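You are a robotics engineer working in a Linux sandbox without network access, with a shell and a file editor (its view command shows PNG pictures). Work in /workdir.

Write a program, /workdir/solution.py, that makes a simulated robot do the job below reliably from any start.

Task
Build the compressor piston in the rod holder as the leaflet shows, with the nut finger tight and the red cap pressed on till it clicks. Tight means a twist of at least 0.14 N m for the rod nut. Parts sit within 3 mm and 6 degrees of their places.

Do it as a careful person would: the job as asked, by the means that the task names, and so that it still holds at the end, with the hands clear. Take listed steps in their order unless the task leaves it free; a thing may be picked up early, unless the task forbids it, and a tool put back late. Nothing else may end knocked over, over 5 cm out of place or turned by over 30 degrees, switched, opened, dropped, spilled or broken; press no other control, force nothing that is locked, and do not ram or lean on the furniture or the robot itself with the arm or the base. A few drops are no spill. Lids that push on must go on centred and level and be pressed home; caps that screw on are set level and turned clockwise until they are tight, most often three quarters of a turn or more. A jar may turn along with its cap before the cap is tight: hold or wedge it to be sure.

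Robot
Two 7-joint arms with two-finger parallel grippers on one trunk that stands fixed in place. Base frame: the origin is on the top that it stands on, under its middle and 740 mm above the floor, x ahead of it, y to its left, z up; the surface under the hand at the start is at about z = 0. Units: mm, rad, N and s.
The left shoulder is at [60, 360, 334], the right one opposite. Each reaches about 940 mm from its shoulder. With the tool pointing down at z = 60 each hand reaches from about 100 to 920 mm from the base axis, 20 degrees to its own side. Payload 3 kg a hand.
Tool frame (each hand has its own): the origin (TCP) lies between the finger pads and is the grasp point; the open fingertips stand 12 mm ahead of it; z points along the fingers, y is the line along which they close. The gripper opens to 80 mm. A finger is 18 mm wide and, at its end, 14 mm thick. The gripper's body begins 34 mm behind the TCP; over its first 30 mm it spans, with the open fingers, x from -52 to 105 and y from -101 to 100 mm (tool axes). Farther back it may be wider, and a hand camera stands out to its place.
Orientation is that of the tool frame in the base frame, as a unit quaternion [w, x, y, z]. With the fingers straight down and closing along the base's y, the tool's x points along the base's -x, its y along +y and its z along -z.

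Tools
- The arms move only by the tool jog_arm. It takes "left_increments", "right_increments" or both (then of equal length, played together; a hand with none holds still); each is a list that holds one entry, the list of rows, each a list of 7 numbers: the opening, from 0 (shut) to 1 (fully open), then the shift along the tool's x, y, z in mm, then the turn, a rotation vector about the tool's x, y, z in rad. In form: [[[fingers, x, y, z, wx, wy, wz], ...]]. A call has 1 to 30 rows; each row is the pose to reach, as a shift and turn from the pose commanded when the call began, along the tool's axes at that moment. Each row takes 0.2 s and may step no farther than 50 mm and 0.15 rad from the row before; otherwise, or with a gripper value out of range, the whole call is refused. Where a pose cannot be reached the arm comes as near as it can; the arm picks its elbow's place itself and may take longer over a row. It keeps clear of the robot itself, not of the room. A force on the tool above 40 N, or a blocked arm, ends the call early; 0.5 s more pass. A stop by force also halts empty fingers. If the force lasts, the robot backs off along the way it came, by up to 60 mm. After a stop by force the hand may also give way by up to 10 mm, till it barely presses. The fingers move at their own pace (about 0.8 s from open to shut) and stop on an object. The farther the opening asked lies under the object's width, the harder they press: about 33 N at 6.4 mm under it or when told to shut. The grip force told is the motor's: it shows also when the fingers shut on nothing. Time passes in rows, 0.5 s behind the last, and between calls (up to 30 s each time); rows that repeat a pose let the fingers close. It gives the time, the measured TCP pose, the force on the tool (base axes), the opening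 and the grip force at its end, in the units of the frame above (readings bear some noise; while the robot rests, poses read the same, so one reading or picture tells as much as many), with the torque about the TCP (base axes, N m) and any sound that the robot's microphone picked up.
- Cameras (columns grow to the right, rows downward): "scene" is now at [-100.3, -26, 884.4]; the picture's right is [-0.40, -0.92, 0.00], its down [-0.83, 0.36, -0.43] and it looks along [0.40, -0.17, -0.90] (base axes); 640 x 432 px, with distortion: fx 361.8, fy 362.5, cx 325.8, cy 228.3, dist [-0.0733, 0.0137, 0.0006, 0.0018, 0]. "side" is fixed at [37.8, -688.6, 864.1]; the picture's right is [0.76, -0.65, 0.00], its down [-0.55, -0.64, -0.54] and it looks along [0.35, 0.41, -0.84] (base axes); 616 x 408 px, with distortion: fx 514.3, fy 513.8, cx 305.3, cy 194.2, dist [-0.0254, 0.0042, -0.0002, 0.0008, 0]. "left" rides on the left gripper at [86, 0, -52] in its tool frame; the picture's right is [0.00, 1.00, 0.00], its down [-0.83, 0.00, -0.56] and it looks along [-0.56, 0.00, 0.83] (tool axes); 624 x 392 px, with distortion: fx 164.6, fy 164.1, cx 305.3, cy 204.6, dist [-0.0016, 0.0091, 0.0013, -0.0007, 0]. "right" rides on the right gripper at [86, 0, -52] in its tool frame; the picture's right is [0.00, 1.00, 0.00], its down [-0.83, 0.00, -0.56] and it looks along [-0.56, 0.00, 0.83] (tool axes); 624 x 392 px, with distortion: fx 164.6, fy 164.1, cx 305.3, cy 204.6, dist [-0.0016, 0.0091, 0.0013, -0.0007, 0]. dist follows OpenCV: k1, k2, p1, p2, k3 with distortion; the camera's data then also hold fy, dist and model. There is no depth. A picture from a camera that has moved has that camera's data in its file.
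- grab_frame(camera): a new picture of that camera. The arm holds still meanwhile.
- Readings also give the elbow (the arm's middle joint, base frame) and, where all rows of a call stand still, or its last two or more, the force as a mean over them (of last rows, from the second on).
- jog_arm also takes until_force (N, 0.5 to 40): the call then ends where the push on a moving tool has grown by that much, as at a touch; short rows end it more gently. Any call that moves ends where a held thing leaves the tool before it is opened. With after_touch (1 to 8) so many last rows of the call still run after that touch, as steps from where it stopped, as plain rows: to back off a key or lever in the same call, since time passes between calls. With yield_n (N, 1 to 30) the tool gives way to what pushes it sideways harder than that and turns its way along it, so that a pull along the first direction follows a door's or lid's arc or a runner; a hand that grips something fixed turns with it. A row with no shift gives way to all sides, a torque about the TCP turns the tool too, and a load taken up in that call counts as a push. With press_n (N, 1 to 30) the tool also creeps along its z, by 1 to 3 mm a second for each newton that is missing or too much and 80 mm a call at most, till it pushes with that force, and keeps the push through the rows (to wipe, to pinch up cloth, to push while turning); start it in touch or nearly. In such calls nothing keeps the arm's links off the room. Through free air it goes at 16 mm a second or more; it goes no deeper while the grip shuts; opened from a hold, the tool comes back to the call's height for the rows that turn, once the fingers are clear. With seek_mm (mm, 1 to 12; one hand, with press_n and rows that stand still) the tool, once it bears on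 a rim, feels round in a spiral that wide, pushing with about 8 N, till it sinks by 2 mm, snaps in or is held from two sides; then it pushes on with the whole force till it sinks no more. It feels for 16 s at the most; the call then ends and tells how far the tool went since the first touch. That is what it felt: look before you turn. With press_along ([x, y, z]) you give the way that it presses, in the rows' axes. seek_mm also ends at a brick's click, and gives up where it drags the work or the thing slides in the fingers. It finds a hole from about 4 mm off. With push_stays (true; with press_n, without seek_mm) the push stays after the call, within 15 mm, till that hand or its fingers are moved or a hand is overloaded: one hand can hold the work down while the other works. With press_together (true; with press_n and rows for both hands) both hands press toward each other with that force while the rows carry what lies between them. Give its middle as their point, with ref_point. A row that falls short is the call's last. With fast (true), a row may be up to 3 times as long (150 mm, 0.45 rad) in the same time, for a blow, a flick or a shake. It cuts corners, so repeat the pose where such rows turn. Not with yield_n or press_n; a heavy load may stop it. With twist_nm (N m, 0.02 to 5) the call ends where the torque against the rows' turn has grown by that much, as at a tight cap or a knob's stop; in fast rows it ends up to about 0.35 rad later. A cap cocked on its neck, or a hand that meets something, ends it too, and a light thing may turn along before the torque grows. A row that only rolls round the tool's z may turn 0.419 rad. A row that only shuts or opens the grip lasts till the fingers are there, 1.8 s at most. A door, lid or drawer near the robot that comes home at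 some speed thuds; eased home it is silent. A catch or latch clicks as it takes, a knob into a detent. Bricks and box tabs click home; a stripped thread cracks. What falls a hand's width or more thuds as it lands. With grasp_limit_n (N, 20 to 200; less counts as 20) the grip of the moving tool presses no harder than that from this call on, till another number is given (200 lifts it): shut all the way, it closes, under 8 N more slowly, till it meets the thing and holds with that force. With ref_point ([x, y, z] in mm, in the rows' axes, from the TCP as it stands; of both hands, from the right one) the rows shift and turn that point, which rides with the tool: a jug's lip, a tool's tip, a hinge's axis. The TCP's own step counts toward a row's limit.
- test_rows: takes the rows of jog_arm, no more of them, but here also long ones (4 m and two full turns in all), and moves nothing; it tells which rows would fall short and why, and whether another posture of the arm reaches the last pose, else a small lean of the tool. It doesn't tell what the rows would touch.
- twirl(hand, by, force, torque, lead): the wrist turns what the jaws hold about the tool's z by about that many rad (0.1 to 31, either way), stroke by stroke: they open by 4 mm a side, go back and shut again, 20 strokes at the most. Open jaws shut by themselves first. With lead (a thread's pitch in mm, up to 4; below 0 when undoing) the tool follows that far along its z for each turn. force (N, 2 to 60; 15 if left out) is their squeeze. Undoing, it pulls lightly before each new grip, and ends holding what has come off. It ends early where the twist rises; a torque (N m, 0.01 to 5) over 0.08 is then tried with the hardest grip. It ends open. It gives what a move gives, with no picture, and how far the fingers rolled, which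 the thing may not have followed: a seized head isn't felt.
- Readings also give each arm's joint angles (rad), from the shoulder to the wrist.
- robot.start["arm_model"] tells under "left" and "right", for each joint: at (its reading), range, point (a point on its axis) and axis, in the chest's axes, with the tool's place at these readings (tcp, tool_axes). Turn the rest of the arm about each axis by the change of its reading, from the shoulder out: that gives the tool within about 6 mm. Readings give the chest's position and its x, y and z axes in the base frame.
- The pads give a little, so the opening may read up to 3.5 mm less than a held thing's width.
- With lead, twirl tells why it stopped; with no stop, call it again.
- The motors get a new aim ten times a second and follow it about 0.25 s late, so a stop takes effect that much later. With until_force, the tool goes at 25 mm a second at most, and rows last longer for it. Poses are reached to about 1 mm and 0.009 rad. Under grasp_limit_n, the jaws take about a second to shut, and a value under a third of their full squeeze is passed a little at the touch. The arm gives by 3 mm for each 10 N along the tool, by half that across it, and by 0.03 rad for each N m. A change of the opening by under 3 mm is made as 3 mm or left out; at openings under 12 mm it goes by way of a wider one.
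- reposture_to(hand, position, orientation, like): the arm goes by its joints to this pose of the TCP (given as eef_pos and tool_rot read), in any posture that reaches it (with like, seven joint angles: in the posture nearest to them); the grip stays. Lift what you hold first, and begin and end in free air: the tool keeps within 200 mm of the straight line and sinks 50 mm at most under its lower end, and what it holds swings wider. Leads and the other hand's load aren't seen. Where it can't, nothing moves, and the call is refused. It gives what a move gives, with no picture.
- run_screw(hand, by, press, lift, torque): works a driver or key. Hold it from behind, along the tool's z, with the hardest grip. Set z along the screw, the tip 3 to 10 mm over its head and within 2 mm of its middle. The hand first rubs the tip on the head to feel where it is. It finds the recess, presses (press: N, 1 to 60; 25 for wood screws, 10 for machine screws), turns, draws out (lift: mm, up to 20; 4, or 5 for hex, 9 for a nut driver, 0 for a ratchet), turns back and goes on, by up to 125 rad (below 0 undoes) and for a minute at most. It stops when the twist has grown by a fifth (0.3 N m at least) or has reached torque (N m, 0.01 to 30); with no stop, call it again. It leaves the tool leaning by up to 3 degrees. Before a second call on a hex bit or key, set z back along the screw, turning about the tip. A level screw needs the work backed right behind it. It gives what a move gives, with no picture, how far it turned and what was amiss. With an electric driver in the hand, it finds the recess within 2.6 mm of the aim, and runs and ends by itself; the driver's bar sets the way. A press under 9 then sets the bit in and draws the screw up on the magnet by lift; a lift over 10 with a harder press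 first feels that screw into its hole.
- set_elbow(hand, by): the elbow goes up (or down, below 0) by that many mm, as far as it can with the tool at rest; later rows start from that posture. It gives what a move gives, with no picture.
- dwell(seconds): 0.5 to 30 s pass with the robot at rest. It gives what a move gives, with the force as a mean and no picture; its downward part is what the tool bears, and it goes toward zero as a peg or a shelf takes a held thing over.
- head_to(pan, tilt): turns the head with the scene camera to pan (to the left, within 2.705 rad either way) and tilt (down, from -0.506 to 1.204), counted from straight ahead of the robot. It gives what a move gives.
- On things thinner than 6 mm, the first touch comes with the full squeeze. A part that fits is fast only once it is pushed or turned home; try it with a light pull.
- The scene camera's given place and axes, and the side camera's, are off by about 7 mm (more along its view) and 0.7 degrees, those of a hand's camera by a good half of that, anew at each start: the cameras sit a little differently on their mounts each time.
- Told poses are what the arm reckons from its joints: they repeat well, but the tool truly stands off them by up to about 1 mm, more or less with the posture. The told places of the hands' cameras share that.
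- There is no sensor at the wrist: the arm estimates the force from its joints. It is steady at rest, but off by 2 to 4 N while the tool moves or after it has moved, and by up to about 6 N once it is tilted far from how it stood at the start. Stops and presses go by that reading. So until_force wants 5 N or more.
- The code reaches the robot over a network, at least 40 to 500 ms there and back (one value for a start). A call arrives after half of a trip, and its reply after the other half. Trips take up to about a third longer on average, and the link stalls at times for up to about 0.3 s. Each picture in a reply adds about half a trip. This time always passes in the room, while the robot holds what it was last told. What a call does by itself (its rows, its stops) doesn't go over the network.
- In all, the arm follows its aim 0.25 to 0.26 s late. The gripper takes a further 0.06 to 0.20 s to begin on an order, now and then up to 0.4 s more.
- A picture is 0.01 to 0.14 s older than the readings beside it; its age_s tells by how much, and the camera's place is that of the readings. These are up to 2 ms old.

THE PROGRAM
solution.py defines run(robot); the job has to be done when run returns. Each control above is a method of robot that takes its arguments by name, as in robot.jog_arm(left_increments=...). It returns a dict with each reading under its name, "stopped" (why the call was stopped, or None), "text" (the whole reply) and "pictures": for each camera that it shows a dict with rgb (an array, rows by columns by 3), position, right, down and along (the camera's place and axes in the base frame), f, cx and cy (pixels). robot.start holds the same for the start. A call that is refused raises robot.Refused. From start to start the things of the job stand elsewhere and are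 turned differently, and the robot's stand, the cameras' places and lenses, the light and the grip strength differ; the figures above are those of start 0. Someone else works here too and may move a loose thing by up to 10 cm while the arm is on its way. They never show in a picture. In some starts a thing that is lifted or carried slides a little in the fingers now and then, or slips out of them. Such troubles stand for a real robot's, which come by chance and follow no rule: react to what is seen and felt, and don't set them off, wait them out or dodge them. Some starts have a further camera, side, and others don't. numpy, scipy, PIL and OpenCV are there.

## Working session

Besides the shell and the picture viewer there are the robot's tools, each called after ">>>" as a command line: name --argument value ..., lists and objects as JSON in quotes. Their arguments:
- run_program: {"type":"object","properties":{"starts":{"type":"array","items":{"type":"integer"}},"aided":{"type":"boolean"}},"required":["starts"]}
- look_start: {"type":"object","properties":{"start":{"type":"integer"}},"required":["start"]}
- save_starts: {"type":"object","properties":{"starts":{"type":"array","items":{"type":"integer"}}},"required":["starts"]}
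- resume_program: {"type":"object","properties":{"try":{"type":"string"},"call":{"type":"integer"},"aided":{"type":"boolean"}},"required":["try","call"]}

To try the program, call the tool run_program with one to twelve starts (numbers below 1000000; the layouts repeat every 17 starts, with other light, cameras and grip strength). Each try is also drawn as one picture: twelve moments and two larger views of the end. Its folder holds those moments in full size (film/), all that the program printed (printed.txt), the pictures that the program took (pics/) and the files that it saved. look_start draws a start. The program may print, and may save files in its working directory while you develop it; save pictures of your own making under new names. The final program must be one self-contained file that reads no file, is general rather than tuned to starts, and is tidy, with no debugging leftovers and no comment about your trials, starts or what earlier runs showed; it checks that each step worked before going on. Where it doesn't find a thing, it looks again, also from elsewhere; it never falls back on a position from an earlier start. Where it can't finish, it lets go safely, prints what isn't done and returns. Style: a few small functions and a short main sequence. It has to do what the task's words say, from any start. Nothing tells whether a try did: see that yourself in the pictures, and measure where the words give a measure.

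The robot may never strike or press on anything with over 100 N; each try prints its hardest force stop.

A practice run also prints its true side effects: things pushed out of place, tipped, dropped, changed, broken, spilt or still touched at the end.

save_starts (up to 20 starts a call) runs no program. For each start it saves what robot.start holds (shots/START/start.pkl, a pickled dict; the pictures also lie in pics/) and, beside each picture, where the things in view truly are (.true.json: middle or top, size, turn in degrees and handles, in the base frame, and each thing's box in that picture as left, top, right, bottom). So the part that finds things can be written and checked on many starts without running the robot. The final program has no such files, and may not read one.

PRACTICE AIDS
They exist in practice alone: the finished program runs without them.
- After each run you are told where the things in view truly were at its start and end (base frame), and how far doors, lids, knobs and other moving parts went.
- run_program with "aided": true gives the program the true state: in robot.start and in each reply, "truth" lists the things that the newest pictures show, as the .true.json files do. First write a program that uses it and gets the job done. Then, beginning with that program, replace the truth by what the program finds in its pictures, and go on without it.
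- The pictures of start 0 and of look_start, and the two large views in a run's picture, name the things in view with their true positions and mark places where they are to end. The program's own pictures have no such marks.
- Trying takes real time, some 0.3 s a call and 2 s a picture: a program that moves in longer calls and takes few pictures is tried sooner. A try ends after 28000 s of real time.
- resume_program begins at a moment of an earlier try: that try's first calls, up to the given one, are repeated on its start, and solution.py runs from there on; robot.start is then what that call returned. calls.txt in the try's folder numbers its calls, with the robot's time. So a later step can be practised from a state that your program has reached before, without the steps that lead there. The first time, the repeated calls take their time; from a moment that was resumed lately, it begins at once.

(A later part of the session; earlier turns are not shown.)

```bash
cd /workdir; cat dev/s2_vision.py
```

```text
# ---------------------------------------------------------------- the things

# A shape is a list of upright prisms, each solid or a hole. With 40 sides a prism is a cylinder.
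Prism = namedtuple('Prism', 'bottom top length width sides x solid', defaults=(4, 0, True))


def disc(bottom, top, diameter, x=0, solid=True):
    return Prism(bottom, top, diameter, diameter, 40, x, solid)


def plate(flange, height, step, holes=False):
    bores = [disc(0, height, size, x, False) for size, x in ((12.8, 0), (7.2, -17), (7.2, 17))]
    return [disc(0, flange, 54), disc(flange, height, step), *bores[:3 if holes else 1]]


SHAPES = {
    'holder': [Prism(0, 8.5, 109, 60), Prism(8.5, 44, 60, 52), Prism(42, 44, 20.5, 15.6, solid=False),
               Prism(10, 42, 16.5, 11.6, solid=False)],
    'rack': [Prism(0, 9.5, 164, 63.5, x=52.3), disc(9.5, 36, 32), disc(9.5, 36, 17, solid=False),
             disc(9.5, 17, 13.7, 50), disc(9.5, 17, 13.7, 80), disc(9.5, 18, 17, 112)],
    'rod': [Prism(0, 35, 16, 11), disc(35, 63, 16), disc(63, 70, 30), disc(70, 185, 12)],
    'bottom plate': plate(8, 20, 46),
    'ring carrier': plate(5, 13.5, 42),
    'band carrier': plate(5, 17, 46, True),
    'top plate': plate(10, 10, 54, True)[:1] + plate(10, 10, 54, True)[2:],
    'rider band': [disc(0, 12, 56), disc(0, 12, 47, solid=False)],
    'scraper ring': [disc(0, 8, 56), disc(0, 8, 43.5, solid=False)],
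    'sealing ring': [disc(0, 8, 56), disc(0, 8, 43.5, solid=False)],
    'dowel pin': [disc(0.8, 20.4, 5.8)],
    'washer': [disc(0, 4, 23.5), disc(0, 4, 13, solid=False)],
    'nut': [Prism(0, 12, 19, 19, 6), disc(0, 12, 12, solid=False)],
    'cap': [disc(0, 12.3, 19), disc(12.3, 14, 16.5), disc(0, 9, 12, solid=False)],
}
SYMMETRY = {'band carrier': np.pi, 'top plate': np.pi, 'nut': np.pi / 3}  # parts whose yaw matters
ONE_WAY_UP = ('rod', 'bottom plate', 'ring carrier', 'band carrier', 'cap')


def height_of(kind):
    return max(p.top for p in SHAPES[kind])


def size_of(kind):
    return max(height_of(kind), SHAPES[kind][0].length)


def assembly(members):
    """One shape from parts given as kind, x and z; what comes later in the list fills the holes of what came before."""
    return [p._replace(x=p.x + x, bottom=p.bottom + z, top=p.top + z) for kind, x, z in members for p in SHAPES[kind]]


def is_inside(shape, points):
    filled = np.zeros(points.shape[:-1], bool)
    for p in shape:
        flat = (points[..., :2] - [p.x, 0]) / [p.length / 2, p.width / 2]
        reach = (flat @ heading(np.arange(p.sides) * 2 * np.pi / p.sides)).max(-1)
        within = (reach < (0.99 if p.solid else 1.01)) & (points[..., 2] > p.bottom) & (points[..., 2] < p.top)
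        filled = filled | within if p.solid else filled & ~within
    return filled


def visible_edges(shape, eye):
    """Short pieces of the edges and outlines that can be seen from a point, in the shape's own frame."""
    pieces = []
    for p in shape:
        angles = (np.arange(p.sides + 1) - 0.5) * 2 * np.pi / p.sides
        rim = [p.x, 0] + heading(angles).T / np.cos(np.pi / p.sides) * [p.length / 2, p.width / 2]
        levels = (p.bottom, p.top) if p.solid or p.bottom == 0 else (p.top,)
        lines = [(np.r_[a, z], np.r_[b, z]) for z in levels for a, b in zip(rim, rim[1:])]
        if p.sides == 40 and p.length < 28:
            lines = lines[::2 if p.length > 9 else 4]
        if p.solid:
            bearings = np.angle((rim - eye[:2]) @ [1, 1j] / (([p.x, 0] - eye[:2]) @ [1, 1j]))
            lines += [(np.r_[c, p.bottom], np.r_[c, p.top]) for c in rim[[bearings.argmin(), bearings.argmax()]]]
        for a, b in lines:
            ends = np.linspace(a, b, int(np.linalg.norm(b - a) / 5) + 2)
            pieces += zip(ends, ends[1:])
    pieces = np.array(pieces)
    middles = pieces.mean(1, keepdims=True)
    rays = (eye - middles) / np.linalg.norm(eye - middles, axis=-1, keepdims=True)
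    return pieces[~is_inside(shape, middles + rays * np.geomspace(0.6, 150, 24)[:, None]).any(1)]


def placed(points, where):
    """Points of a shape that is at `where`: its foot's x, y and z, its yaw, and its pitch toward that yaw."""
    return points @ (turn(2, where[3]) @ turn(1, where[4])).T + where[:3]


def resting(kind, place, yaw, pitch):
    """Where a part is whose middle is over a place and whose lowest point is on the table."""
    lowest = min(z * np.cos(pitch) - p.length / 2 * abs(np.sin(pitch)) for p in SHAPES[kind] for z in p[:2])
    return np.r_[place[:2] - heading(yaw) * np.sin(pitch) * height_of(kind) / 2, -lowest, yaw, pitch]


# ---------------------------------------------------------------- seeing

def sample(image, pixels):
    """An image's values at pixels given as column + i row; zero outside it."""
    flat = pixels.reshape(len(pixels), -1)
    values = cv2.remap(image, flat.real.astype(np.float32), flat.imag.astype(np.float32), cv2.INTER_LINEAR)
    return values.reshape(pixels.shape + image.shape[2:])


def ramp(values, low, high):
    return np.clip((values - low) / (high - low), 0, 1)


def colour_masks(colours):
    """How well each pixel matches the bare table, the fixtures and each kind of part."""
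    light, warm, green = np.moveaxis(colours, -1, 0).astype(np.float32)
    usual = cv2.medianBlur(np.uint8(np.clip(128 + 100 * light, 0, 255)), 71) / np.float32(100) - 1.28
    light = light - np.clip(usual, -0.35, 0.25)
    bare = 1 - ramp(np.linalg.norm([light / 0.35, warm / 0.25, green / 0.15], axis=0), 0.45, 1)
    grey = (1 - bare) * ramp(warm, 0.6, 0.45) * ramp(np.abs(green), 0.1, 0.06)
    yellow = ramp(warm, 0.3, 0.55) * ramp(green, 0.02, 0.08)
    return dict.fromkeys(SHAPES, grey) | {
        'bare': bare, 'grey': grey, 'rod': grey * ramp(warm, 0.03, 0.2), 'nut': yellow, 'scraper ring': yellow,
        'holder': ramp(green, 0.06, 0.14) * ramp(warm, 0.45, 0.3),
        'cream': ramp(light, 0, 0.2) * ramp(warm, 0.12, 0.22) * ramp(warm, 0.75, 0.6),
        'cap': ramp(green, -0.12, -0.22),
        'rider band': ramp(warm, 0.2, 0.35) * ramp(green, 0.03, -0.02) * ramp(light, 0.2, 0),
        'sealing ring': ramp(light, -0.15, -0.4) * ramp(warm, 0.3, 0.2)}


class Picture:
    def __init__(self, data, mount):
        """`mount` is the camera's shift and turn from where it is told to be; it may be refined later."""
        self.data, self.mount = data, mount
        self.origin = np.array(data['position'], float)
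        self.axes = np.array([data['right'], data['down'], data['along']], float)
        rgb = cv2.GaussianBlur(data['rgb'].astype(np.float32), (0, 0), 0.6)
        slopes = cv2.Scharr(rgb, -1, 1, 0, scale=1 / 32) + 1j * cv2.Scharr(rgb, -1, 0, 1, scale=1 / 32)
        edges = (slopes ** 2).sum(-1)
        edges /= cv2.dilate(np.abs(edges), np.ones((3, 3))) + 15
        self.edges = np.dstack([edges.real, edges.imag])
        colours = np.log(rgb + 8) @ np.float32([[1 / 3, 1, -0.5], [1 / 3, 0, 1], [1 / 3, -1, -0.5]])
        table = colours[..., 1] < np.percentile(colours[..., 1], 40)
        self.colours = colours - np.median(colours[table], 0)  # light, warm and green, compared with the table
        self.clear = np.ones(rgb.shape[:2], np.float32)

    def seen_from(self, pose):
        """The same picture in a level frame that stands at the tool and shares its yaw."""
        other = copy(self)
        other.origin, other.axes = (self.origin - pose[:3]) @ turn(2, pose[3]), self.axes @ turn(2, pose[3])
        return other

    def only(self, kind):
        """The same picture with only those edges that border on this part's colour."""
        other = copy(self)
        other.edges = self.edges * cv2.dilate(colour_masks(self.colours)[kind], np.ones((5, 5)))[..., None]
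        return other

    def past(self, bodies):
        """An image that is one where the table can be seen past the fingers and these bodies, given by their corners."""
        clear = self.clear.copy()
        for corners in bodies:
            pixels = self.project(corners)
            cv2.fillConvexPoly(clear, cv2.convexHull(np.int32(np.c_[pixels.real, pixels.imag])), 0)
        return cv2.erode(clear, np.ones((5, 5)))[..., None].repeat(3, -1)

    def project(self, points, mount=None):
        mount = self.mount if mount is None else mount
        seen = ((points - self.origin) @ self.axes.T - mount[:3]) @ Rotation.from_rotvec(mount[3:]).as_matrix()
        spot = (seen[..., 0] + 1j * seen[..., 1]) / np.maximum(seen[..., 2], 1)
        k1, k2, p1, p2, k3 = self.data.get('dist', np.zeros(5))
        r2, skew = np.minimum(np.abs(spot) ** 2, 6), p2 + 1j * p1
        spot = spot * (1 + r2 * (k1 + r2 * (k2 + r2 * k3))) + 2 * r2 * skew + spot ** 2 * np.conj(skew)
        column = self.data['cx'] + self.data['f'] * spot.real
        return column + 1j * (self.data['cy'] + self.data.get('fy', self.data['f']) * spot.imag)

    def edges_of(self, shape, where):
        return visible_edges(shape, (self.origin - where[:3]) @ turn(2, where[3]) @ turn(1, where[4]))

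    def match(self, pieces, span):
        """Slide these edges by up to `span` pixels to where the picture shows them, then each one on its own.

        Gives the pixels found, the directions across them, their strengths, and the strengths before the own slides.
        """
        ends = self.project(pieces)
        spots, across = ends.mean(1)[:, None], 1j * np.exp(1j * np.angle(np.diff(ends)))

        def strength(pixels):
            return (sample(self.edges, pixels) @ [1, 1j] * np.conj(across) ** 2).real

        steps = np.arange(-span, span + 1)
        shifts = (steps + 1j * steps[:, None]).ravel()
        spots = spots + shifts[strength(spots + shifts).sum(0).argmax()]
        profile = strength(spots + across * np.arange(-2, 3))
        peak = (profile[:, 1:4] * [0.8, 1, 0.8]).argmax(1)
        before, top, after = (profile[np.arange(len(peak)), peak + k] for k in range(3))
        offset = peak - 1 + np.clip((after - before) / np.maximum(4 * top - 2 * before - 2 * after, 0.01), -1, 1)
        return spots[:, 0] + across[:, 0] * offset, across[:, 0], np.clip(top, 0, 1), profile[:, 2]


Fit = namedtuple('Fit', 'where share score')


def judge(pictures, shape, where, span=0):
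    """How well the pictures show a shape there: the share of its edges seen, and those seen less those missed."""
    seen = np.concatenate([p.match(placed(p.edges_of(shape, where), where), span)[3] for p in pictures]).clip(0, 1)
    return Fit(where, seen.mean(), (seen - 0.3).sum())


def fit(pictures, shape, guess, spread, span, mount_spread=np.zeros(6)):
    """Move a shape from a guess till its edges lie on those in the pictures; may also refine the camera's mount."""
    mount = pictures[0].mount
    start, spread = np.r_[guess, mount], np.r_[spread, mount_spread]
    scale, steps = np.diag(spread)[spread > 0], np.zeros((spread > 0).sum())
    where = start[:5]
    for slide in (span, min(span, 2), 0, 0):
        edges = [p.edges_of(shape, where) for p in pictures]
        found = [p.match(placed(e, where), slide) for p, e in zip(pictures, edges)]

        def misfit(steps):
            state = start + steps @ scale
            errors = [((p.project(placed(e.mean(1), state), state[5:]) - spots) / across).real * strength / 0.4
                      for p, e, (spots, across, strength, _) in zip(pictures, edges, found)]
            return np.concatenate(errors + [steps])

        steps = least_squares(misfit, steps, loss='soft_l1', xtol=1e-3).x
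        where, mount[:] = np.split(start + steps @ scale, [5])
    return judge(pictures, shape, where)


def locate(pictures, kind, guess, span):
    """Fit a level part near a guess, whatever its yaw."""
    shape, spread = SHAPES[kind], [10, 10, 0, 0.2 * (kind in SYMMETRY), 0]
    best = fit(pictures, shape, guess, spread, span)
    if kind in SYMMETRY:
        turned = [judge(pictures, shape, best.where + [0, 0, 0, a, 0]) for a in np.arange(0, SYMMETRY[kind], 0.13)]
        best = fit(pictures, shape, max(turned, key=lambda f: f.score).where, spread, 1)
    return best


def locate_rod(pictures, place):
    """Fit the rod near a place, however it may have fallen; it is so shiny that its silhouette tells more than its edges."""
    stations = [(z, 8 if z < 63 else 6) for z in range(3, 185, 7)] + [(66.5, 15)] * 3
    points = np.array([[[(0, side * (radius + out), z - 92) for side in (-1, 1)] for z, radius in stations]
                       + [[(0, 0, side * (92 + out)) for side in (-1, 1)]] * 2 for out in (-2.5, 3.5)])
    masks = [np.dstack([m['rod'], m['rod'] * (1 - m['cream'])]) for m in (colour_masks(p.colours) for p in pictures)]

    def misfit(states):
        spots = np.einsum('nij,abcj->nabci', turn(2, states[3]) @ turn(1, states[4]), points) + states[:3].T[:, None, None, None]
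        seen = np.mean([sample(mask, picture.project(spots)) for picture, mask in zip(pictures, masks)], 0)
        sunk = np.maximum(92 * np.abs(np.cos(states[4])) - states[2], 0)
        return (seen[:, 1] - seen[:, 0]).max(-2).min(-1).mean(-1) + sunk / 100

    def best(middle, spread):
        return differential_evolution(misfit, np.c_[middle - spread, middle + spread], popsize=40, maxiter=120, tol=0.002, seed=0,
                                      polish=False, vectorized=True, updating='deferred')

    rough = [best(np.r_[place, 45, yaw, np.pi / 2], np.r_[70, 70, 35, 0.4, 0.85]) for yaw in np.arange(8) * np.pi / 4]
    rough.sort(key=lambda result: result.fun)
    result = min((best(result.x, np.r_[20, 20, 8, 0.08, 0.15]) for result in rough[:2]), key=lambda result: result.fun)
    return Fit(np.r_[placed(np.array([0, 0, -92]), result.x), result.x[3:]], -result.fun, -result.fun)


def dark_streaks(picture):
    """How much darker each pixel is than its surroundings; the holder's own edges are left out."""
    brush = cv2.getStructuringElement(cv2.MORPH_ELLIPSE, (15, 15))
    darker = cv2.morphologyEx(picture.colours[..., 0].copy(), cv2.MORPH_BLACKHAT, brush)
    return ramp(cv2.GaussianBlur(darker, (0, 0), 1.3), 0.08, 0.35) * (1 - colour_masks(picture.colours)['holder'])


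def streak_scores(picture, streaks, ends):
    """How well a picture's dark streaks match pins with these ends, and whether those are in view."""
    pixels = picture.project(ends)
    middle, along = pixels.mean(1, keepdims=True), np.diff(pixels)
    mm = np.exp(1j * np.angle(along)) * picture.data['f'] / ((ends[:, :1] - picture.origin) @ picture.axes[2])
    core = np.where(np.abs(along / mm) < 12, along + 2 * mm, 0.84 * along)
    inside = sample(streaks, middle + core * np.linspace(-0.5, 0.5, 4))
    outside = sample(streaks, middle + along * [-0.5, 0.5, -0.3, -0.3, 0.3, 0.3] + 7 * mm * [-1, 1, 1j, -1j, 1j, -1j])
    return inside.min(1) - np.sort(outside)[:, -2:].mean(1), sample(picture.clear, pixels).min(1)


def locate_pin(pictures, place):
    """Find a pin as a short dark streak in a wide area round a place: standing or lying, on the table or on a fixture."""
    streaks, shape, fits = [dark_streaks(picture) for picture in pictures], SHAPES['dowel pin'], []
    shifts = np.pad(np.mgrid[-60:61, -60:61].reshape(2, -1).T, ((0, 0), (0, 3)))
    for z in (0, 5, 10):
        best = []
        for yaw, pitch in [(0, 0)] + [(yaw, np.pi / 2) for yaw in np.arange(16) * np.pi / 16]:
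            where = resting('dowel pin', place, yaw, pitch) + [0, 0, z, 0, 0]
            ends = shifts[:, None, :3] + placed(np.array([(0, 0, shape[0].bottom), (0, 0, shape[0].top)]), where)
            scores, seen = np.swapaxes([streak_scores(*pair, ends) for pair in zip(pictures, streaks)], 0, 1)
            score = (scores * seen).sum(0) / np.maximum(seen.sum(0), 2.3)
            best.append((score.max(), where + shifts[score.argmax()]))
        score, where = max(best, key=lambda pair: pair[0])
        found = fit(pictures, shape, where, [1, 1, 0, 0.1, 0], 1)
        fits.append(found._replace(share=np.sqrt(max(score * found.share, 0))))
    return max(fits, key=lambda f: f.share)


def locate_stray(pictures, kind, place):
    """Fit a part near a place, however it may have come to rest; level stances are the likelier ones."""
    if kind == 'rod':
        return locate_rod(pictures, place)
    if kind == 'dowel pin':
        return locate_pin(pictures, place)
    pictures, shape, fits = [picture.only(kind) for picture in pictures], SHAPES[kind], []
    span = 10 + int(size_of(kind) / 5)
    for step in range(11 if kind in ONE_WAY_UP else 6):
        pitch, level = step * np.pi / 10, step % 5 == 0
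        guesses = [resting(kind, place, yaw, pitch) for yaw in np.arange(0, 2 * np.pi, 0.3)]
        guess = max(guesses, key=lambda where: judge(pictures[:2], shape, where, span).score)
        found = fit(pictures, shape, guess, [20, 20, 8, 0.3, 0.2 * (not level)], span)
        if level or abs(wrap(found.where[4], np.pi)) > 0.13:
            fits.append((found.score * (1 + 0.1 * level), found))
    where = max(fits, key=lambda pair: pair[0])[1].where
    on_table = resting(kind, place, *where[3:])[2]
    where[2] = on_table if where[2] < on_table + 3.5 else where[2]
    return fit(pictures, shape, where, [3, 3, 0, 0.05, 0], 2)


class Plan:
    """The table from above, blended from several pictures, in cells of 2 mm; what the bodies hide is left out."""

    def __init__(self, pictures, middle, bodies=()):
        self.grid = np.stack(np.meshgrid(np.arange(0, 680, 2), middle + np.arange(-620, 620, 2), 6, indexing='ij'), -1)[:, :, 0]
        total, weights = 0, 1e-9
        for picture in pictures:
            pixels = picture.project(self.grid)
            weight = sample(picture.past(bodies), pixels)
            weight /= 1 + (np.linalg.norm(self.grid[..., :2] - picture.origin[:2], axis=-1, keepdims=True) / 100) ** 4
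            total, weights = total + weight * sample(picture.colours, pixels), weights + weight
        self.colours = total / weights
        self.masks = colour_masks(self.colours)
        self.masks['cream'] *= room_at(self.grid, BASES) > 0

    def score(self, mask, inside, outside):
        """For each cell, how well the mask fills one footprint round it and bare table another."""
        filled, bare = (cv2.filter2D(self.masks[name], -1, np.float32(kernel / kernel.sum()), borderType=cv2.BORDER_CONSTANT)
                        for name, kernel in ((mask, inside), ('bare', outside)))
        return filled * bare

    def peaks(self, score, least):
        peaks = (score == cv2.dilate(score, np.ones((17, 17)))) & (score > least)
        return [self.grid[i, j, :2] for i, j in np.argwhere(peaks)[np.argsort(-score[peaks])]]

    def rounds(self, mask, hole, radius):
        """The places of all round things of this colour and size, best first."""
        r = np.hypot(*np.mgrid[-50:51:2, -50:51:2])
        return self.peaks(self.score(mask, (r >= hole) & (r <= radius), (r < hole - 8) * 3 | (np.abs(r - radius - 10) < 5)), 0.7)

    def changes(self, earlier, kind):
        """The places at which something of this part's colour has turned up since an earlier plan, best first."""
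        near = np.ones((3, 3))
        beyond = np.maximum(self.colours - cv2.dilate(earlier.colours, near), cv2.erode(earlier.colours, near) - self.colours)
        changed = ramp((beyond / [0.35, 0.25, 0.15]).max(-1), 0.25, 0.7) * self.masks[kind]
        return self.peaks(cv2.GaussianBlur(changed, (0, 0), min(size_of(kind) / 5, 16)), 0.03)

    def oblong(self, mask, length, width, yaws, open_behind=False):
        """The best place and yaw for a rectangle of this colour, and its score."""
        reach, best = int(length / 4 + 20), (0, None)
        cells = np.moveaxis(np.mgrid[-reach:reach + 1, -reach:reach + 1], 0, -1) * 2.0
        for yaw in yaws:
            along, across = np.moveaxis(cells @ turn(2, yaw)[:2, :2], -1, 0)
            beyond = np.maximum(np.abs(along) - length / 2, np.abs(across) - width / 2)
            score = self.score(mask, beyond < 0, (beyond > 2) & (beyond < 16) & (across < (0 if open_behind else width)))
            if score.max() > best[0]:
                best = score.max(), np.r_[self.grid.reshape(-1, 3)[score.argmax(), :2], 0, yaw, 0]
        return best


def plate_face(pictures, place):
    """Whether a plate has dowel holes, how light it is, and its place and yaw."""
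    angles = np.arange(36) * np.pi / 18
    circle = np.c_[heading(angles).T, np.zeros(36)]
    middles = np.r_[place, 14] + np.c_[np.mgrid[-13:14, -13:14].reshape(2, -1).T, np.zeros(27 * 27)]
    holes, lights = [], []
    for picture in pictures:
        pixels = picture.project(np.r_[place, 14] + 45 * circle)
        if sample(np.ones_like(picture.colours), pixels).min() == 1:
            bore = middles[sample(picture.colours, picture.project(middles[:, None] + 4 * circle))[..., 0].mean(1).argmin()]
            light = sample(picture.colours, picture.project(bore + 17 * circle))[:, 0]
            holes.append(np.median(light) - np.maximum(light[:18], light[18:]))
            lights.append(np.median(light))
    holes = np.max(holes + [np.zeros(18)], 0)
    return holes.max() > 0.16, np.mean(lights or [1]), np.r_[place, 0, angles[holes.argmax()], 0]
```

```bash
cd /workdir; cat dev/s3_motion.py; cat dev/shim.py dev/res.py dev/t26.py dev/py; ls runs/068_start1019 | head -30; ls runs | tail -20
```

```text
# ---------------------------------------------------------------- the arm

SHOULDERS = {'left': np.array([60.0, 360, 334]), 'right': np.array([60.0, -360, 334])}
SIGNS = {'left': np.array([-1, 1, -1, 1, -1, 1, -1]), 'right': np.ones(7)}
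LINKS = np.array([(0, 0, 0), (0, 0, 0), (0, 0, 316), (82.5, 0, 0), (-82.5, 0, 384), (0, 0, 0), (-88, 0, 207)])
LOWEST = np.array([-2.862, -1.727, -2.862, 0.45, -2.862, -0.575, -3.647])
HIGHEST = np.array([2.862, 1.727, 2.862, 3.036, 2.862, 3.124, 2.076])
HOME = np.array([0.2, -0.35, 0, 2.2, 0, 1.3, -0.2])
BALLS = np.array(  # the right arm as spheres: link, x, y, z, radius; the left one is its mirror image
    [(0, 0, 0, -290, 80), (0, 0, 0, -200, 65), (0, 0, -20, -130, 60), (0, 0, -60, -60, 58), (0, 0, -65, 0, 62),
     (1, 0, 65, 0, 62), (1, 0, 55, 70, 58), (1, 0, 0, 140, 60), (2, 0, 0, -100, 60), (2, 40, 35, -45, 58),
     (2, 82.5, 55, 0, 58), (3, 0, -55, 0, 58), (3, -45, -35, 50, 58), (3, -82.5, 0, 110, 60), (4, 0, 0, -220, 60),
     (4, 0, 45, -160, 45), (4, 0, 80, -110, 36), (4, 0, 85, -60, 36), (4, 0, 75, 0, 54), (5, 0, 0, 0, 54),
     (5, -45, 0, 0, 50), (5, -88, 0, -35, 48), (5, -88, 0, 25, 47), (6, 0, 0, -140, 46), (6, -42, -42, -140, 30),
     (6, -42, 42, -140, 30), (6, 0, 0, -105, 34), (6, -40, 0, -66, 21), (6, 92, 0, -64, 21)]
    + [(6, x, y, z, r) for y in range(-81, 82, 27) for x, z, r in ((0, -56, 26), (-14, -92, 24), (14, -92, 24))])
MAST = np.c_[np.linspace((10, 0, 0), (-100, 0, 885), 12), np.full(12, 60)]
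WALL = Block(1000, 0, 450, 0, 0, 300, 2000)
BASES = [Block(*shoulder[:2], 150, 92) for shoulder in SHOULDERS.values()]  # as wide as the robot keeps clear of them
CARRY = 255  # height of the tool from which a held part clears the rod
SHORT = 'it fell short'


def outward(place):
    """The direction away from the nearer arm's base."""
    return heading(bearing(min(SHOULDERS.values(), key=lambda shoulder: gap(shoulder, place)), place))


def frames(side, joints):
    """Origin and axes of each link; the last is the tool."""
    joints = joints * SIGNS[side]
    origin, axes, found = SHOULDERS[side], np.eye(3), []
    for k, link in enumerate(LINKS):
        origin = origin + axes @ link
        axes = axes @ turn(1 if k % 2 else 2, joints[..., k])
        found.append((origin, axes))
    return found


def spheres(side, joints, balls):
    links, mirror = frames(side, joints), [1, SIGNS[side][0], 1]
    return np.stack([links[int(b[0])][0] + links[int(b[0])][1] @ (b[1:4] * mirror) for b in balls], -2)


def follow(side, joints, paths):
    """The joint angles with which the arm follows each path, and by how much it falls short."""
    joints, trail, short = np.tile(joints, (len(paths), 1)), [], 0
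    for poses in np.swapaxes(paths, 0, 1):
        for _ in range(2):
            links = frames(side, joints)
            tool, axes = links[-1]
            twist = Rotation.from_matrix(attitude(poses[:, 3], poses[:, 4]) @ axes.transpose(0, 2, 1)).as_rotvec()
            error = np.c_[(poses[:, :3] - tool) / 300, twist]
            pivots = [a[:, :, 1 if k % 2 else 2] * SIGNS[side][k] for k, (_, a) in enumerate(links)]
            jacobian = np.stack([np.c_[np.cross(a, tool - o) / 300, a] for a, (o, _) in zip(pivots, links)], -1)
            weights = np.linalg.solve(jacobian @ jacobian.transpose(0, 2, 1) + 1e-4 * np.eye(6), error[..., None])
            joints = joints + np.clip((weights * jacobian).sum(1), -0.5, 0.5)
        trail.append(joints)
        short = np.maximum(short, np.linalg.norm(error, axis=1))
    return np.stack(trail, 1), short


class Arm:
    def __init__(self, robot, side):
        self.robot, self.side, self.opening, self.pose = robot, side, 80.0, np.zeros(5)
        self.other, self.way_in, self.bumps, self.sounds = 'left' if side == 'right' else 'right', None, [], ''
        self.mount, self.holder = np.zeros(6), None  # its camera's true seat, and the holder's place by its reckoning
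        self.read(robot.start)

    def read(self, reply, trust=1.0):
        """Take in a reply, and draw the pose believed to be commanded toward the measured one."""
        self.reply = reply
        self.position = np.array(reply[self.side + '_eef_pos'])
        self.axes = Rotation.from_quat(np.roll(reply[self.side + '_tool_rot'], -1)).as_matrix()
        self.joints = np.array(reply[self.side + '_joint angles'])
        self.width = reply[self.side + '_gripper_width']
        self.sounds += reply.get('heard') or ''
        if trust < 1:
            place, axes = self.pose[:3], attitude(*self.pose[3:])
            twist = Rotation.from_matrix(self.axes @ axes.T).as_rotvec()
            self.aim = place + trust * (self.position - place), Rotation.from_rotvec(trust * twist).as_matrix() @ axes
        else:
            yaw = self.pose[3] + wrap(np.arctan2(-self.axes[0, 1], self.axes[1, 1]) - self.pose[3])
            lean = np.arctan2(-self.axes[:2, 2] @ heading(yaw), -self.axes[2, 2])
            self.pose, self.aim = np.r_[self.position, yaw, lean], (self.position, self.axes)

    def look(self):
        picture = Picture(self.robot.grab_frame(camera=self.side)['pictures'][self.side], self.mount)
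        rows, columns = np.ogrid[:len(picture.clear), :picture.clear.shape[1]]
        rows, columns = rows - picture.data['cy'], columns - picture.data['cx']
        picture.clear[(rows > 50) & (np.abs(columns) < 0.6 * rows)] = 0  # the fingers, when they are shut
        return picture

    def path(self, corners, step, swing):
        """Poses from corner to corner, on arcs round the shoulder; works on many routes at once."""
        corners, shoulder = np.array(corners, float), SHOULDERS[self.side][:2]
        x, y = np.moveaxis(corners[..., :2] - shoulder, -1, 0)
        corners[..., 0], corners[..., 1] = np.hypot(x, y), np.unwrap(np.arctan2(y, x))
        legs = []
        for a, b in zip(np.moveaxis(corners, -2, 0), np.moveaxis(corners, -2, 0)[1:]):
            change = np.moveaxis(b - a, -1, 0)
            length = np.linalg.norm([change[0], change[1] * np.maximum(a, b)[..., 0], change[2]], axis=0)
            count = int(max(length.max() / step, np.hypot(*change[3:]).max() / swing)) + 1
            legs.append(np.linspace(a, b, count + 1, axis=-2)[..., 1:, :])
        poses = np.concatenate(legs, -2)
        poses[..., :2] = shoulder + poses[..., :1] * np.moveaxis(heading(poses[..., 1]), 0, -1)
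        return poses

    def rows(self, places, attitudes):
        place, axes = self.aim
        turns = Rotation.from_matrix(axes.T @ attitudes).as_rotvec()
        rows = np.c_[np.full(len(places), self.opening / 80), (places - place) @ axes, turns]
        return {self.side + '_increments': [rows.tolist()]}

    def move(self, *corners, step=40, **options):
        """Go through these poses; tell why the arm stopped before the last, or None."""
        poses = self.path([self.pose, *corners], step, 0.125)
        poses = np.r_[poses, poses[-1:]]
        for part in np.array_split(poses, len(poses) // 24 + 1):
            reply = self.robot.jog_arm(**self.rows(part[:, :3], attitude(*part.T[3:])), **options)
            self.pose = part[-1]
            short = np.linalg.norm(reply[self.side + '_eef_pos'] - self.pose[:3]) > 8
            if reply['stopped'] or short:
                self.read(reply)
                return reply['stopped'] or SHORT
            self.read(reply, 0.3)
        return None

    def go(self, *corners, watch=False, **options):
        """Go through these poses or fail; with `watch`, later routes shun the pose at which the arm meets something."""
        stop = self.move(*corners, **options)
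        if stop and watch and 'left the tool' not in stop:
            self.bumps.append(self.pose)
        if stop:
            raise Trouble('the arm stopped: ' + stop)

    def grip(self, opening):
        self.opening = opening
        self.move(self.pose)

    def rise(self, z):
        if self.pose[2] < z - 1:
            self.go(at_height(self.pose, z))

    def touch_down(self, pose, near, depth, force=8):
        """Go down through a pose till the tool bears, slowest from `near` over it; tell how high over it that was."""
        heights = np.r_[near:near - 14:-1, near - 14:-depth:-2.5]
        self.move(*(pose + [0, 0, z, 0, 0] for z in heights[heights > -depth]), step=6, until_force=force)
        return self.position[2] - pose[2]

    def balls(self):
        fingers = [(6, x, side * (self.opening / 2 + 7), z, 8) for side in (-1, 1) for x in (-4, 4) for z in (6, -15)]
        return np.r_[BALLS, fingers]

    def hand_fits(self, routes, blocks):
        """For each route, whether the hand has room at all its corners."""
        hand = self.balls()[self.balls()[:, 0] == 6]
        centres = routes[..., None, :3] + hand[:, 1:4] @ attitude(routes[..., 3], routes[..., 4]).swapaxes(-1, -2)
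        return (room_at(centres, blocks) - hand[:, 4]).min((1, 2)) > 3

    def strain(self, routes, blocks):
        """How near each route comes to the joints' limits, the robot and the room; infinite if it is barred."""
        paths = self.path(routes, 70, 0.25)
        joints, short = follow(self.side, self.joints, paths)
        slack = np.minimum(joints - LOWEST, HIGHEST - joints).min(-1)
        cost = np.full(len(routes), np.inf)
        bumps = np.zeros(len(routes))
        for bump in self.bumps:
            apart = np.concatenate([paths[..., :3] - bump[:3], wrap(paths[..., 3:] - bump[3:]) * [80, 300]], -1)
            bumps += np.linalg.norm(apart, axis=-1).min(1) < 45
        able = (short < 0.08) & (slack.min(1) > 0.02) & (bumps < 2)
        if not able.any():
            return cost
        joints, slack, balls = joints[able], slack[able], self.balls()
        centres, radii = spheres(self.side, joints, balls), balls[:, 4]
        padded = radii + 8 * (balls[:, 0] < 6)  # the arm's links are less well known than the hand
        room = (room_at(centres[:, :, 8:], blocks) - padded[8:]).min((1, 2))
        others = np.c_[spheres(self.other, np.array(self.reply[self.other + '_joint angles']), BALLS), BALLS[:, 4]]
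        fixed = np.r_[MAST, others[:12]]
        gaps = [(np.linalg.norm(centres[:, :, 8:] - b[:3], axis=-1) - radii[8:] - b[3]).min((1, 2)) for b in fixed]
        gaps += [(np.linalg.norm(centres[:, :, 18:] - centres[:, :, k:k + 1], axis=-1) - radii[18:] - radii[k]).min((1, 2))
                 for k in range(8)]
        robot = np.min(gaps + [centres[:, :, 8:21, 2].min((1, 2)) - 100], 0)
        least = slack.min(1)
        flipped = np.abs(joints[:, -1, 4]) / 0.4 - 5.3  # from a wrist that has turned over there are few ways on
        lack = np.maximum(0, [2 - room / 12, 1 - robot / 50, 1 - least / 0.4, 1.5 - least / 0.05, 1 - slack[:, -1] / 0.7, flipped])
        travel = np.abs(np.diff(joints, axis=1)).sum((1, 2)) + 2 * np.abs(joints[:, -1, 2])
        cost[able] = np.where((room > 3) & (robot > 10), (lack ** 2).sum(0) + 0.03 * travel + 2 * bumps[able], np.inf)
        return cost

    def reaches(self, route):
        poses = self.path(route, 70, 0.25)
        poses = poses[np.unique(np.linspace(0, len(poses) - 1, 30).round().astype(int))]
        return 'every row is in reach' in self.robot.test_rows(**self.rows(poses[:, :3], attitude(*poses.T[3:])))['text']

    def go_home(self):
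        """Unwind the arm, high over the table."""
        reach = self.pose[:2] - SHOULDERS[self.side][:2]
        inward = reach * min(0, 560 / np.linalg.norm(reach) - 1)
        self.move(at_height(self.pose, max(self.pose[2], 400)) + np.r_[inward, 0, 0, 0])
        place, axes = frames(self.side, HOME)[-1]
        orientation = np.roll(Rotation.from_matrix(axes).as_quat(), 1)
        try:
            self.read(self.robot.reposture_to(hand=self.side, position=place.tolist(), orientation=orientation.tolist(),
                                              like=HOME.tolist()))
        except self.robot.Refused:
            self.unwind()

    def unwind(self):
        """Jog the tool along the way on which the joints turn straight to the home posture, keeping it high."""
        for _ in range(10):
            count = int(np.abs(HOME - self.joints) @ [2, 2, 2, 2, 1, 1, 1] / 0.1) + 1
            places, attitudes = frames(self.side, np.linspace(self.joints, HOME, count + 1)[1:25])[-1]
            places[:, 2] = np.maximum(places[:, 2], min(self.position[2], 400))
            self.read(self.robot.jog_arm(**self.rows(places, attitudes)))
            note('  unwind', count, self.joints, self.position)
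            if count < 25 or self.reply['stopped']:
                break

    def choose(self, routes, blocks, penalties=0.0, limit=np.inf):
        """The best of these routes from where the tool is; None if all are barred."""
        routes = np.array([[self.pose, *route] for route in routes])
        cost = self.strain(routes, blocks) + penalties
        return next((routes[k, 1:] for k in np.argsort(cost)[:6] if cost[k] < limit and self.reaches(routes[k])), None)

    def crossings(self, route):
        """The ways over the table to a route's start: turning left or right; low, high, or coming in from outside."""
        swing = wrap(route[0, 3] - self.pose[3])
        outside = np.r_[140 * outward(route[0]), 0, 0, 0]
        for way in (swing, swing - np.copysign(2 * np.pi, swing)):
            goals = route + [0, 0, 0, self.pose[3] + way - route[0, 3], 0]
            for z, shift in ((CARRY, 0), (CARRY + 100, 0), (CARRY, outside)):
                ends = np.array([self.pose, goals[0] + shift])
                yield [*at_height(ends, np.maximum(ends[:, 2], z)), *goals]

    def way_out(self):
        """The way up to the carrying height; from low places, the way that the tool came down."""
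        if self.way_in is None or self.way_in[2, 2] > 150:
            return [at_height(self.pose, CARRY)]
        return [at_height(self.pose, max(self.pose[2], self.way_in[2, 2])), np.r_[self.way_in[1, :3], self.pose[3:]]]

    def leave(self):
        """Go up to the carrying height; where the robot is in its own way, edge outward first."""
        for _ in range(5):
            stop = self.pose[2] < CARRY - 5 and self.move(*self.way_out())
            if stop != SHORT:
                break
            self.move(self.pose + np.r_[25 * outward(self.pose), 10, 0, 0])
        if stop:
            raise Trouble('the arm stopped: ' + stop)

    def approach(self, choices, blocks, penalties=0.0):
        """Cross over to the first pose of the best of these routes, and return that route."""
        self.leave()
        choices, penalties, blocks = np.array(choices), penalties + np.zeros(len(choices)), blocks + BASES
        ranked = sorted(np.flatnonzero(self.hand_fits(choices, blocks)), key=lambda k: penalties[k])
        for limit, first in ((3, 0), (np.inf, 0), (np.inf, 240), (np.inf, 480)):
            batch = ranked[first:first + 240]
            if not batch:
                break
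            ways = [way for choice in choices[batch] for way in self.crossings(choice)]
            route = self.choose(ways, blocks, np.repeat(penalties[batch] - penalties[batch[0]], 6), limit)
            if route is not None:
                self.way_in = route
                self.go(*route[:3], watch=True)
                return route[2:]
            if limit < np.inf:
                self.go_home()
        raise NoWay('the hand finds no way there')

    def park(self, blocks):
        """Swing out of the way of the other arm."""
        shoulder = SHOULDERS[self.side][:2]
        sign = np.sign(shoulder[1])
        self.approach([[pose_at(shoulder + 440 * heading(sign), 430, sign * yaw)] for yaw in (0, 0.8, 1.6)], blocks)




# ---- development only: logs every call and keeps every picture
import pickle as _pickle, traceback as _tb, time as _time
class _Log:
    def __init__(s, robot):
        s.robot = robot; s.start = robot.start; s.Refused = robot.Refused; s.n = 0; s.f = open('log.txt', 'w'); s.last = robot.start
        _pickle.dump({k: v for k, v in robot.start.items()}, open('start.pkl', 'wb'))
    def __getattr__(s, name):
        def call(**kw):
            s.n += 1
            side = kw.get('hand') or (kw.get('camera') if kw.get('camera') in ('left', 'right') else 'left' if 'left_increments' in kw else 'right')
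            extra = {k: (np.round(v, 2).tolist() if isinstance(v, (list, float)) else v) for k, v in kw.items() if 'incr' not in k and k not in ('position', 'orientation', 'hand')}
            who = '/'.join(f.name for f in _tb.extract_stack()[:-1] if 'solution' in f.filename and f.name not in ('run', 'move', '<listcomp>', '<lambda>', '_run'))
            try: r = getattr(s.robot, name)(**kw)
            except s.Refused as e:
                s.n -= 1
                print('REFUSED', name, side, extra, e, file=s.f, flush=True); raise
            if name == 'grab_frame':
                l = s.last
                _pickle.dump(dict(pic=r['pictures'][kw['camera']], p=np.array(l[side + '_eef_pos']), R=Rotation.from_quat(np.roll(l[side + '_tool_rot'], -1)).as_matrix(), w=l[side + '_gripper_width'], truth=r.get('truth'), who=who), open('p%03d.pkl' % s.n, 'wb'))
                print(s.n, 'PIC', who, file=s.f, flush=True)
            elif 'time' in r and side + '_eef_pos' in r:
                s.last = r
                known = ('time', 'left_', 'right_', 'chest', 'head', 'left joints', 'right joints', 'stops so', 'stopped in')
                rest = [l for l in r['text'].split('\n') if not l.startswith(known)]
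                print(s.n, name, side[0], who, 't', r['time'], 'p', r[side + '_eef_pos'], 'w', r[side + '_gripper_width'], 'F', r[side + '_ft_force'],
                      'q', np.round(r[side + '_joint angles'], 2).tolist(), extra or '', ' | '.join(rest), '' if not r.get('stopped') or 'as much as was asked' in r['stopped'] else 'STOP ' + r['stopped'][:110], file=s.f, flush=True)
            elif 'every row is in reach' not in r['text']: print(s.n, name, extra, r['text'][:300], file=s.f, flush=True)
            return r
        return call
_run = run
def note(*a):
    print(*[np.round(x, 2).tolist() if isinstance(x, (np.ndarray, float, np.floating)) else x for x in a], file=_LOG.f, flush=True)
def run(robot):
    global _LOG
    _LOG = _Log(robot); t = _time.process_time()
    _run(_LOG)
    print('robot time', _LOG.last['time'], 'calls', _LOG.n, 'cpu', round(_time.process_time() - t))

# ---- development only: goes on from a moment of a logged run, with a search for the part in hand
import re as _re, glob as _glob
def _run(robot):
    d = _glob.glob('/workdir/runs/%s*' % _RUN)[0]; L = open(d + '/log.txt').read()
    L = L[:_re.search(r'^%d ' % (_CALL + 1), L, _re.M).start()] if _re.search(r'^%d ' % (_CALL + 1), L, _re.M) else L
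    L = L[:max(m.end() for m in _re.finditer(r'^(\d+) .*$', L, _re.M) if int(m.group(1)) <= _CALL)]
    mounts = [np.array(eval(x)) / [1, 1, 1, 1e3, 1e3, 1e3] for x in _re.findall(r'^mount (\[.*\])', L, _re.M)]
    holders = [np.array(eval(x)) for x in _re.findall(r'^holder (\[.*\])', L, _re.M)]
    arms = [Arm(robot, 'right'), Arm(robot, 'left')]; arms = arms if holders[0][1] < 0 else arms[::-1]
    bench = Bench(arms, round(holders[0][1] / 2) * 2)
    for a, m, h in zip(arms, mounts, holders): a.mount, a.holder = m, np.r_[h[:3], round(h[3] / (np.pi / 2)) * np.pi / 2 if abs(h[3] + 1.57) < 0.011 else h[3], 0]
    ns = [int(n) for n in _re.findall(r'^(\d+) PIC survey/overview', L, _re.M)][-3:]
    def pic(n):
        class R:
            def grab_frame(s, camera): return {'pictures': {camera: _pickle.load(open(d + '/p%03d.pkl' % n, 'rb'))['pic']}}
        a = copy(arms[0]); a.robot = R(); return a.look()
    b = copy(bench); b.overview = lambda: [pic(n) for n in ns]; b.work_with = b.view = lambda *a: None
    b.calibrate = lambda *a: setattr(b, 'stack', arms[0].holder); b.survey()
    for k in ('fixed', 'leaflet', 'rack', 'first_plan', 'stack', 'loose'): setattr(bench, k, getattr(b, k))
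    done = len(_re.findall(r'^STEP', L, _re.M)) - 1; bench.built = STEPS[:done]
    taken = [s.kind for s in STEPS[:done + 1]]
    bench.loose = [p for p in bench.loose if p.slot and p.kind not in taken]
    if taken.count('dowel pin') == 1: bench.loose.append(Part('dowel pin', seat_of(IN_RACK[_PIN], bench.rack), IN_RACK[_PIN]))
    last = _re.findall(r'^\d+ jog_arm (.) ', L, _re.M)[-1]; bench.arm = next(a for a in arms if a.side[0] == last); bench.surveys = 3
    _init = Errand.__init__
    def init(s, bench, step): _init(s, bench, step); s.claimed = len(bench.built) == done
    Errand.__init__ = init
    _rec, count = Errand.recover, []
    def recover(s, trouble):
        _rec(s, trouble); count.append(1)
        if len(count) > 3: raise KeyError
    Errand.recover = recover
    try:
        for step in STEPS[done:done + _MORE]: build_in(bench, step)
        print('done')
    except (Trouble, KeyError) as t: print('Stopped', t)
import sys, pickle, re, numpy as np
from PIL import Image
exec(''.join(open('/workdir/dev/%s.py'%n).read() for n in ('s1_geom','s2_vision','s3_motion','s4_job')))
d='/workdir/runs/059_start226'; L=open(d+'/log.txt').read()
ns=[int(n) for n in re.findall(r'^(\d+) PIC .*overview',L[:L.index('-414.72')],re.M)][-3:]
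def pic(n):
    class R:
        def grab_frame(s,camera): return {'pictures':{camera:pickle.load(open(d+'/p%03d.pkl'%n,'rb'))['pic']}}
    a=Arm.__new__(Arm); a.robot=R(); a.side='right'; a.mount=np.zeros(6); return a.look()
P=[pic(n) for n in ns]; plan=Plan(P,-180)
a=np.clip(128+plan.colours[...,0]*100,0,255); b=plan.masks['cream']*255
Image.fromarray(np.uint8(np.r_[a[::-1,::-1],b[::-1,::-1]])).resize((1240,1360//1)).resize((930,1020)).save('/workdir/v/pl.png')
print(plan.oblong('cream',164,63,np.arange(-np.pi,0,0.08)))
#!/bin/bash
PYTHONPATH=$PYTHONPATH:/workdir/dev exec python "$@"
calls.txt
film
film.png
log.txt
p003.pkl
p006.pkl
p019.pkl
p034.pkl
p043.pkl
p059.pkl
p068.pkl
p084.pkl
p093.pkl
pics
printed.txt
solution.py
start.pkl
060_start218
061_start218
062_start218
063_start218
064_start1005
065_start1012
065_start1013
065_start1014
065_start1015
065_start1016
065_start1017
065_start1018
065_start1019
065_start1020
065_start1021
065_start1022
065_start1025
066_start1019
067_start1019
068_start1019
```

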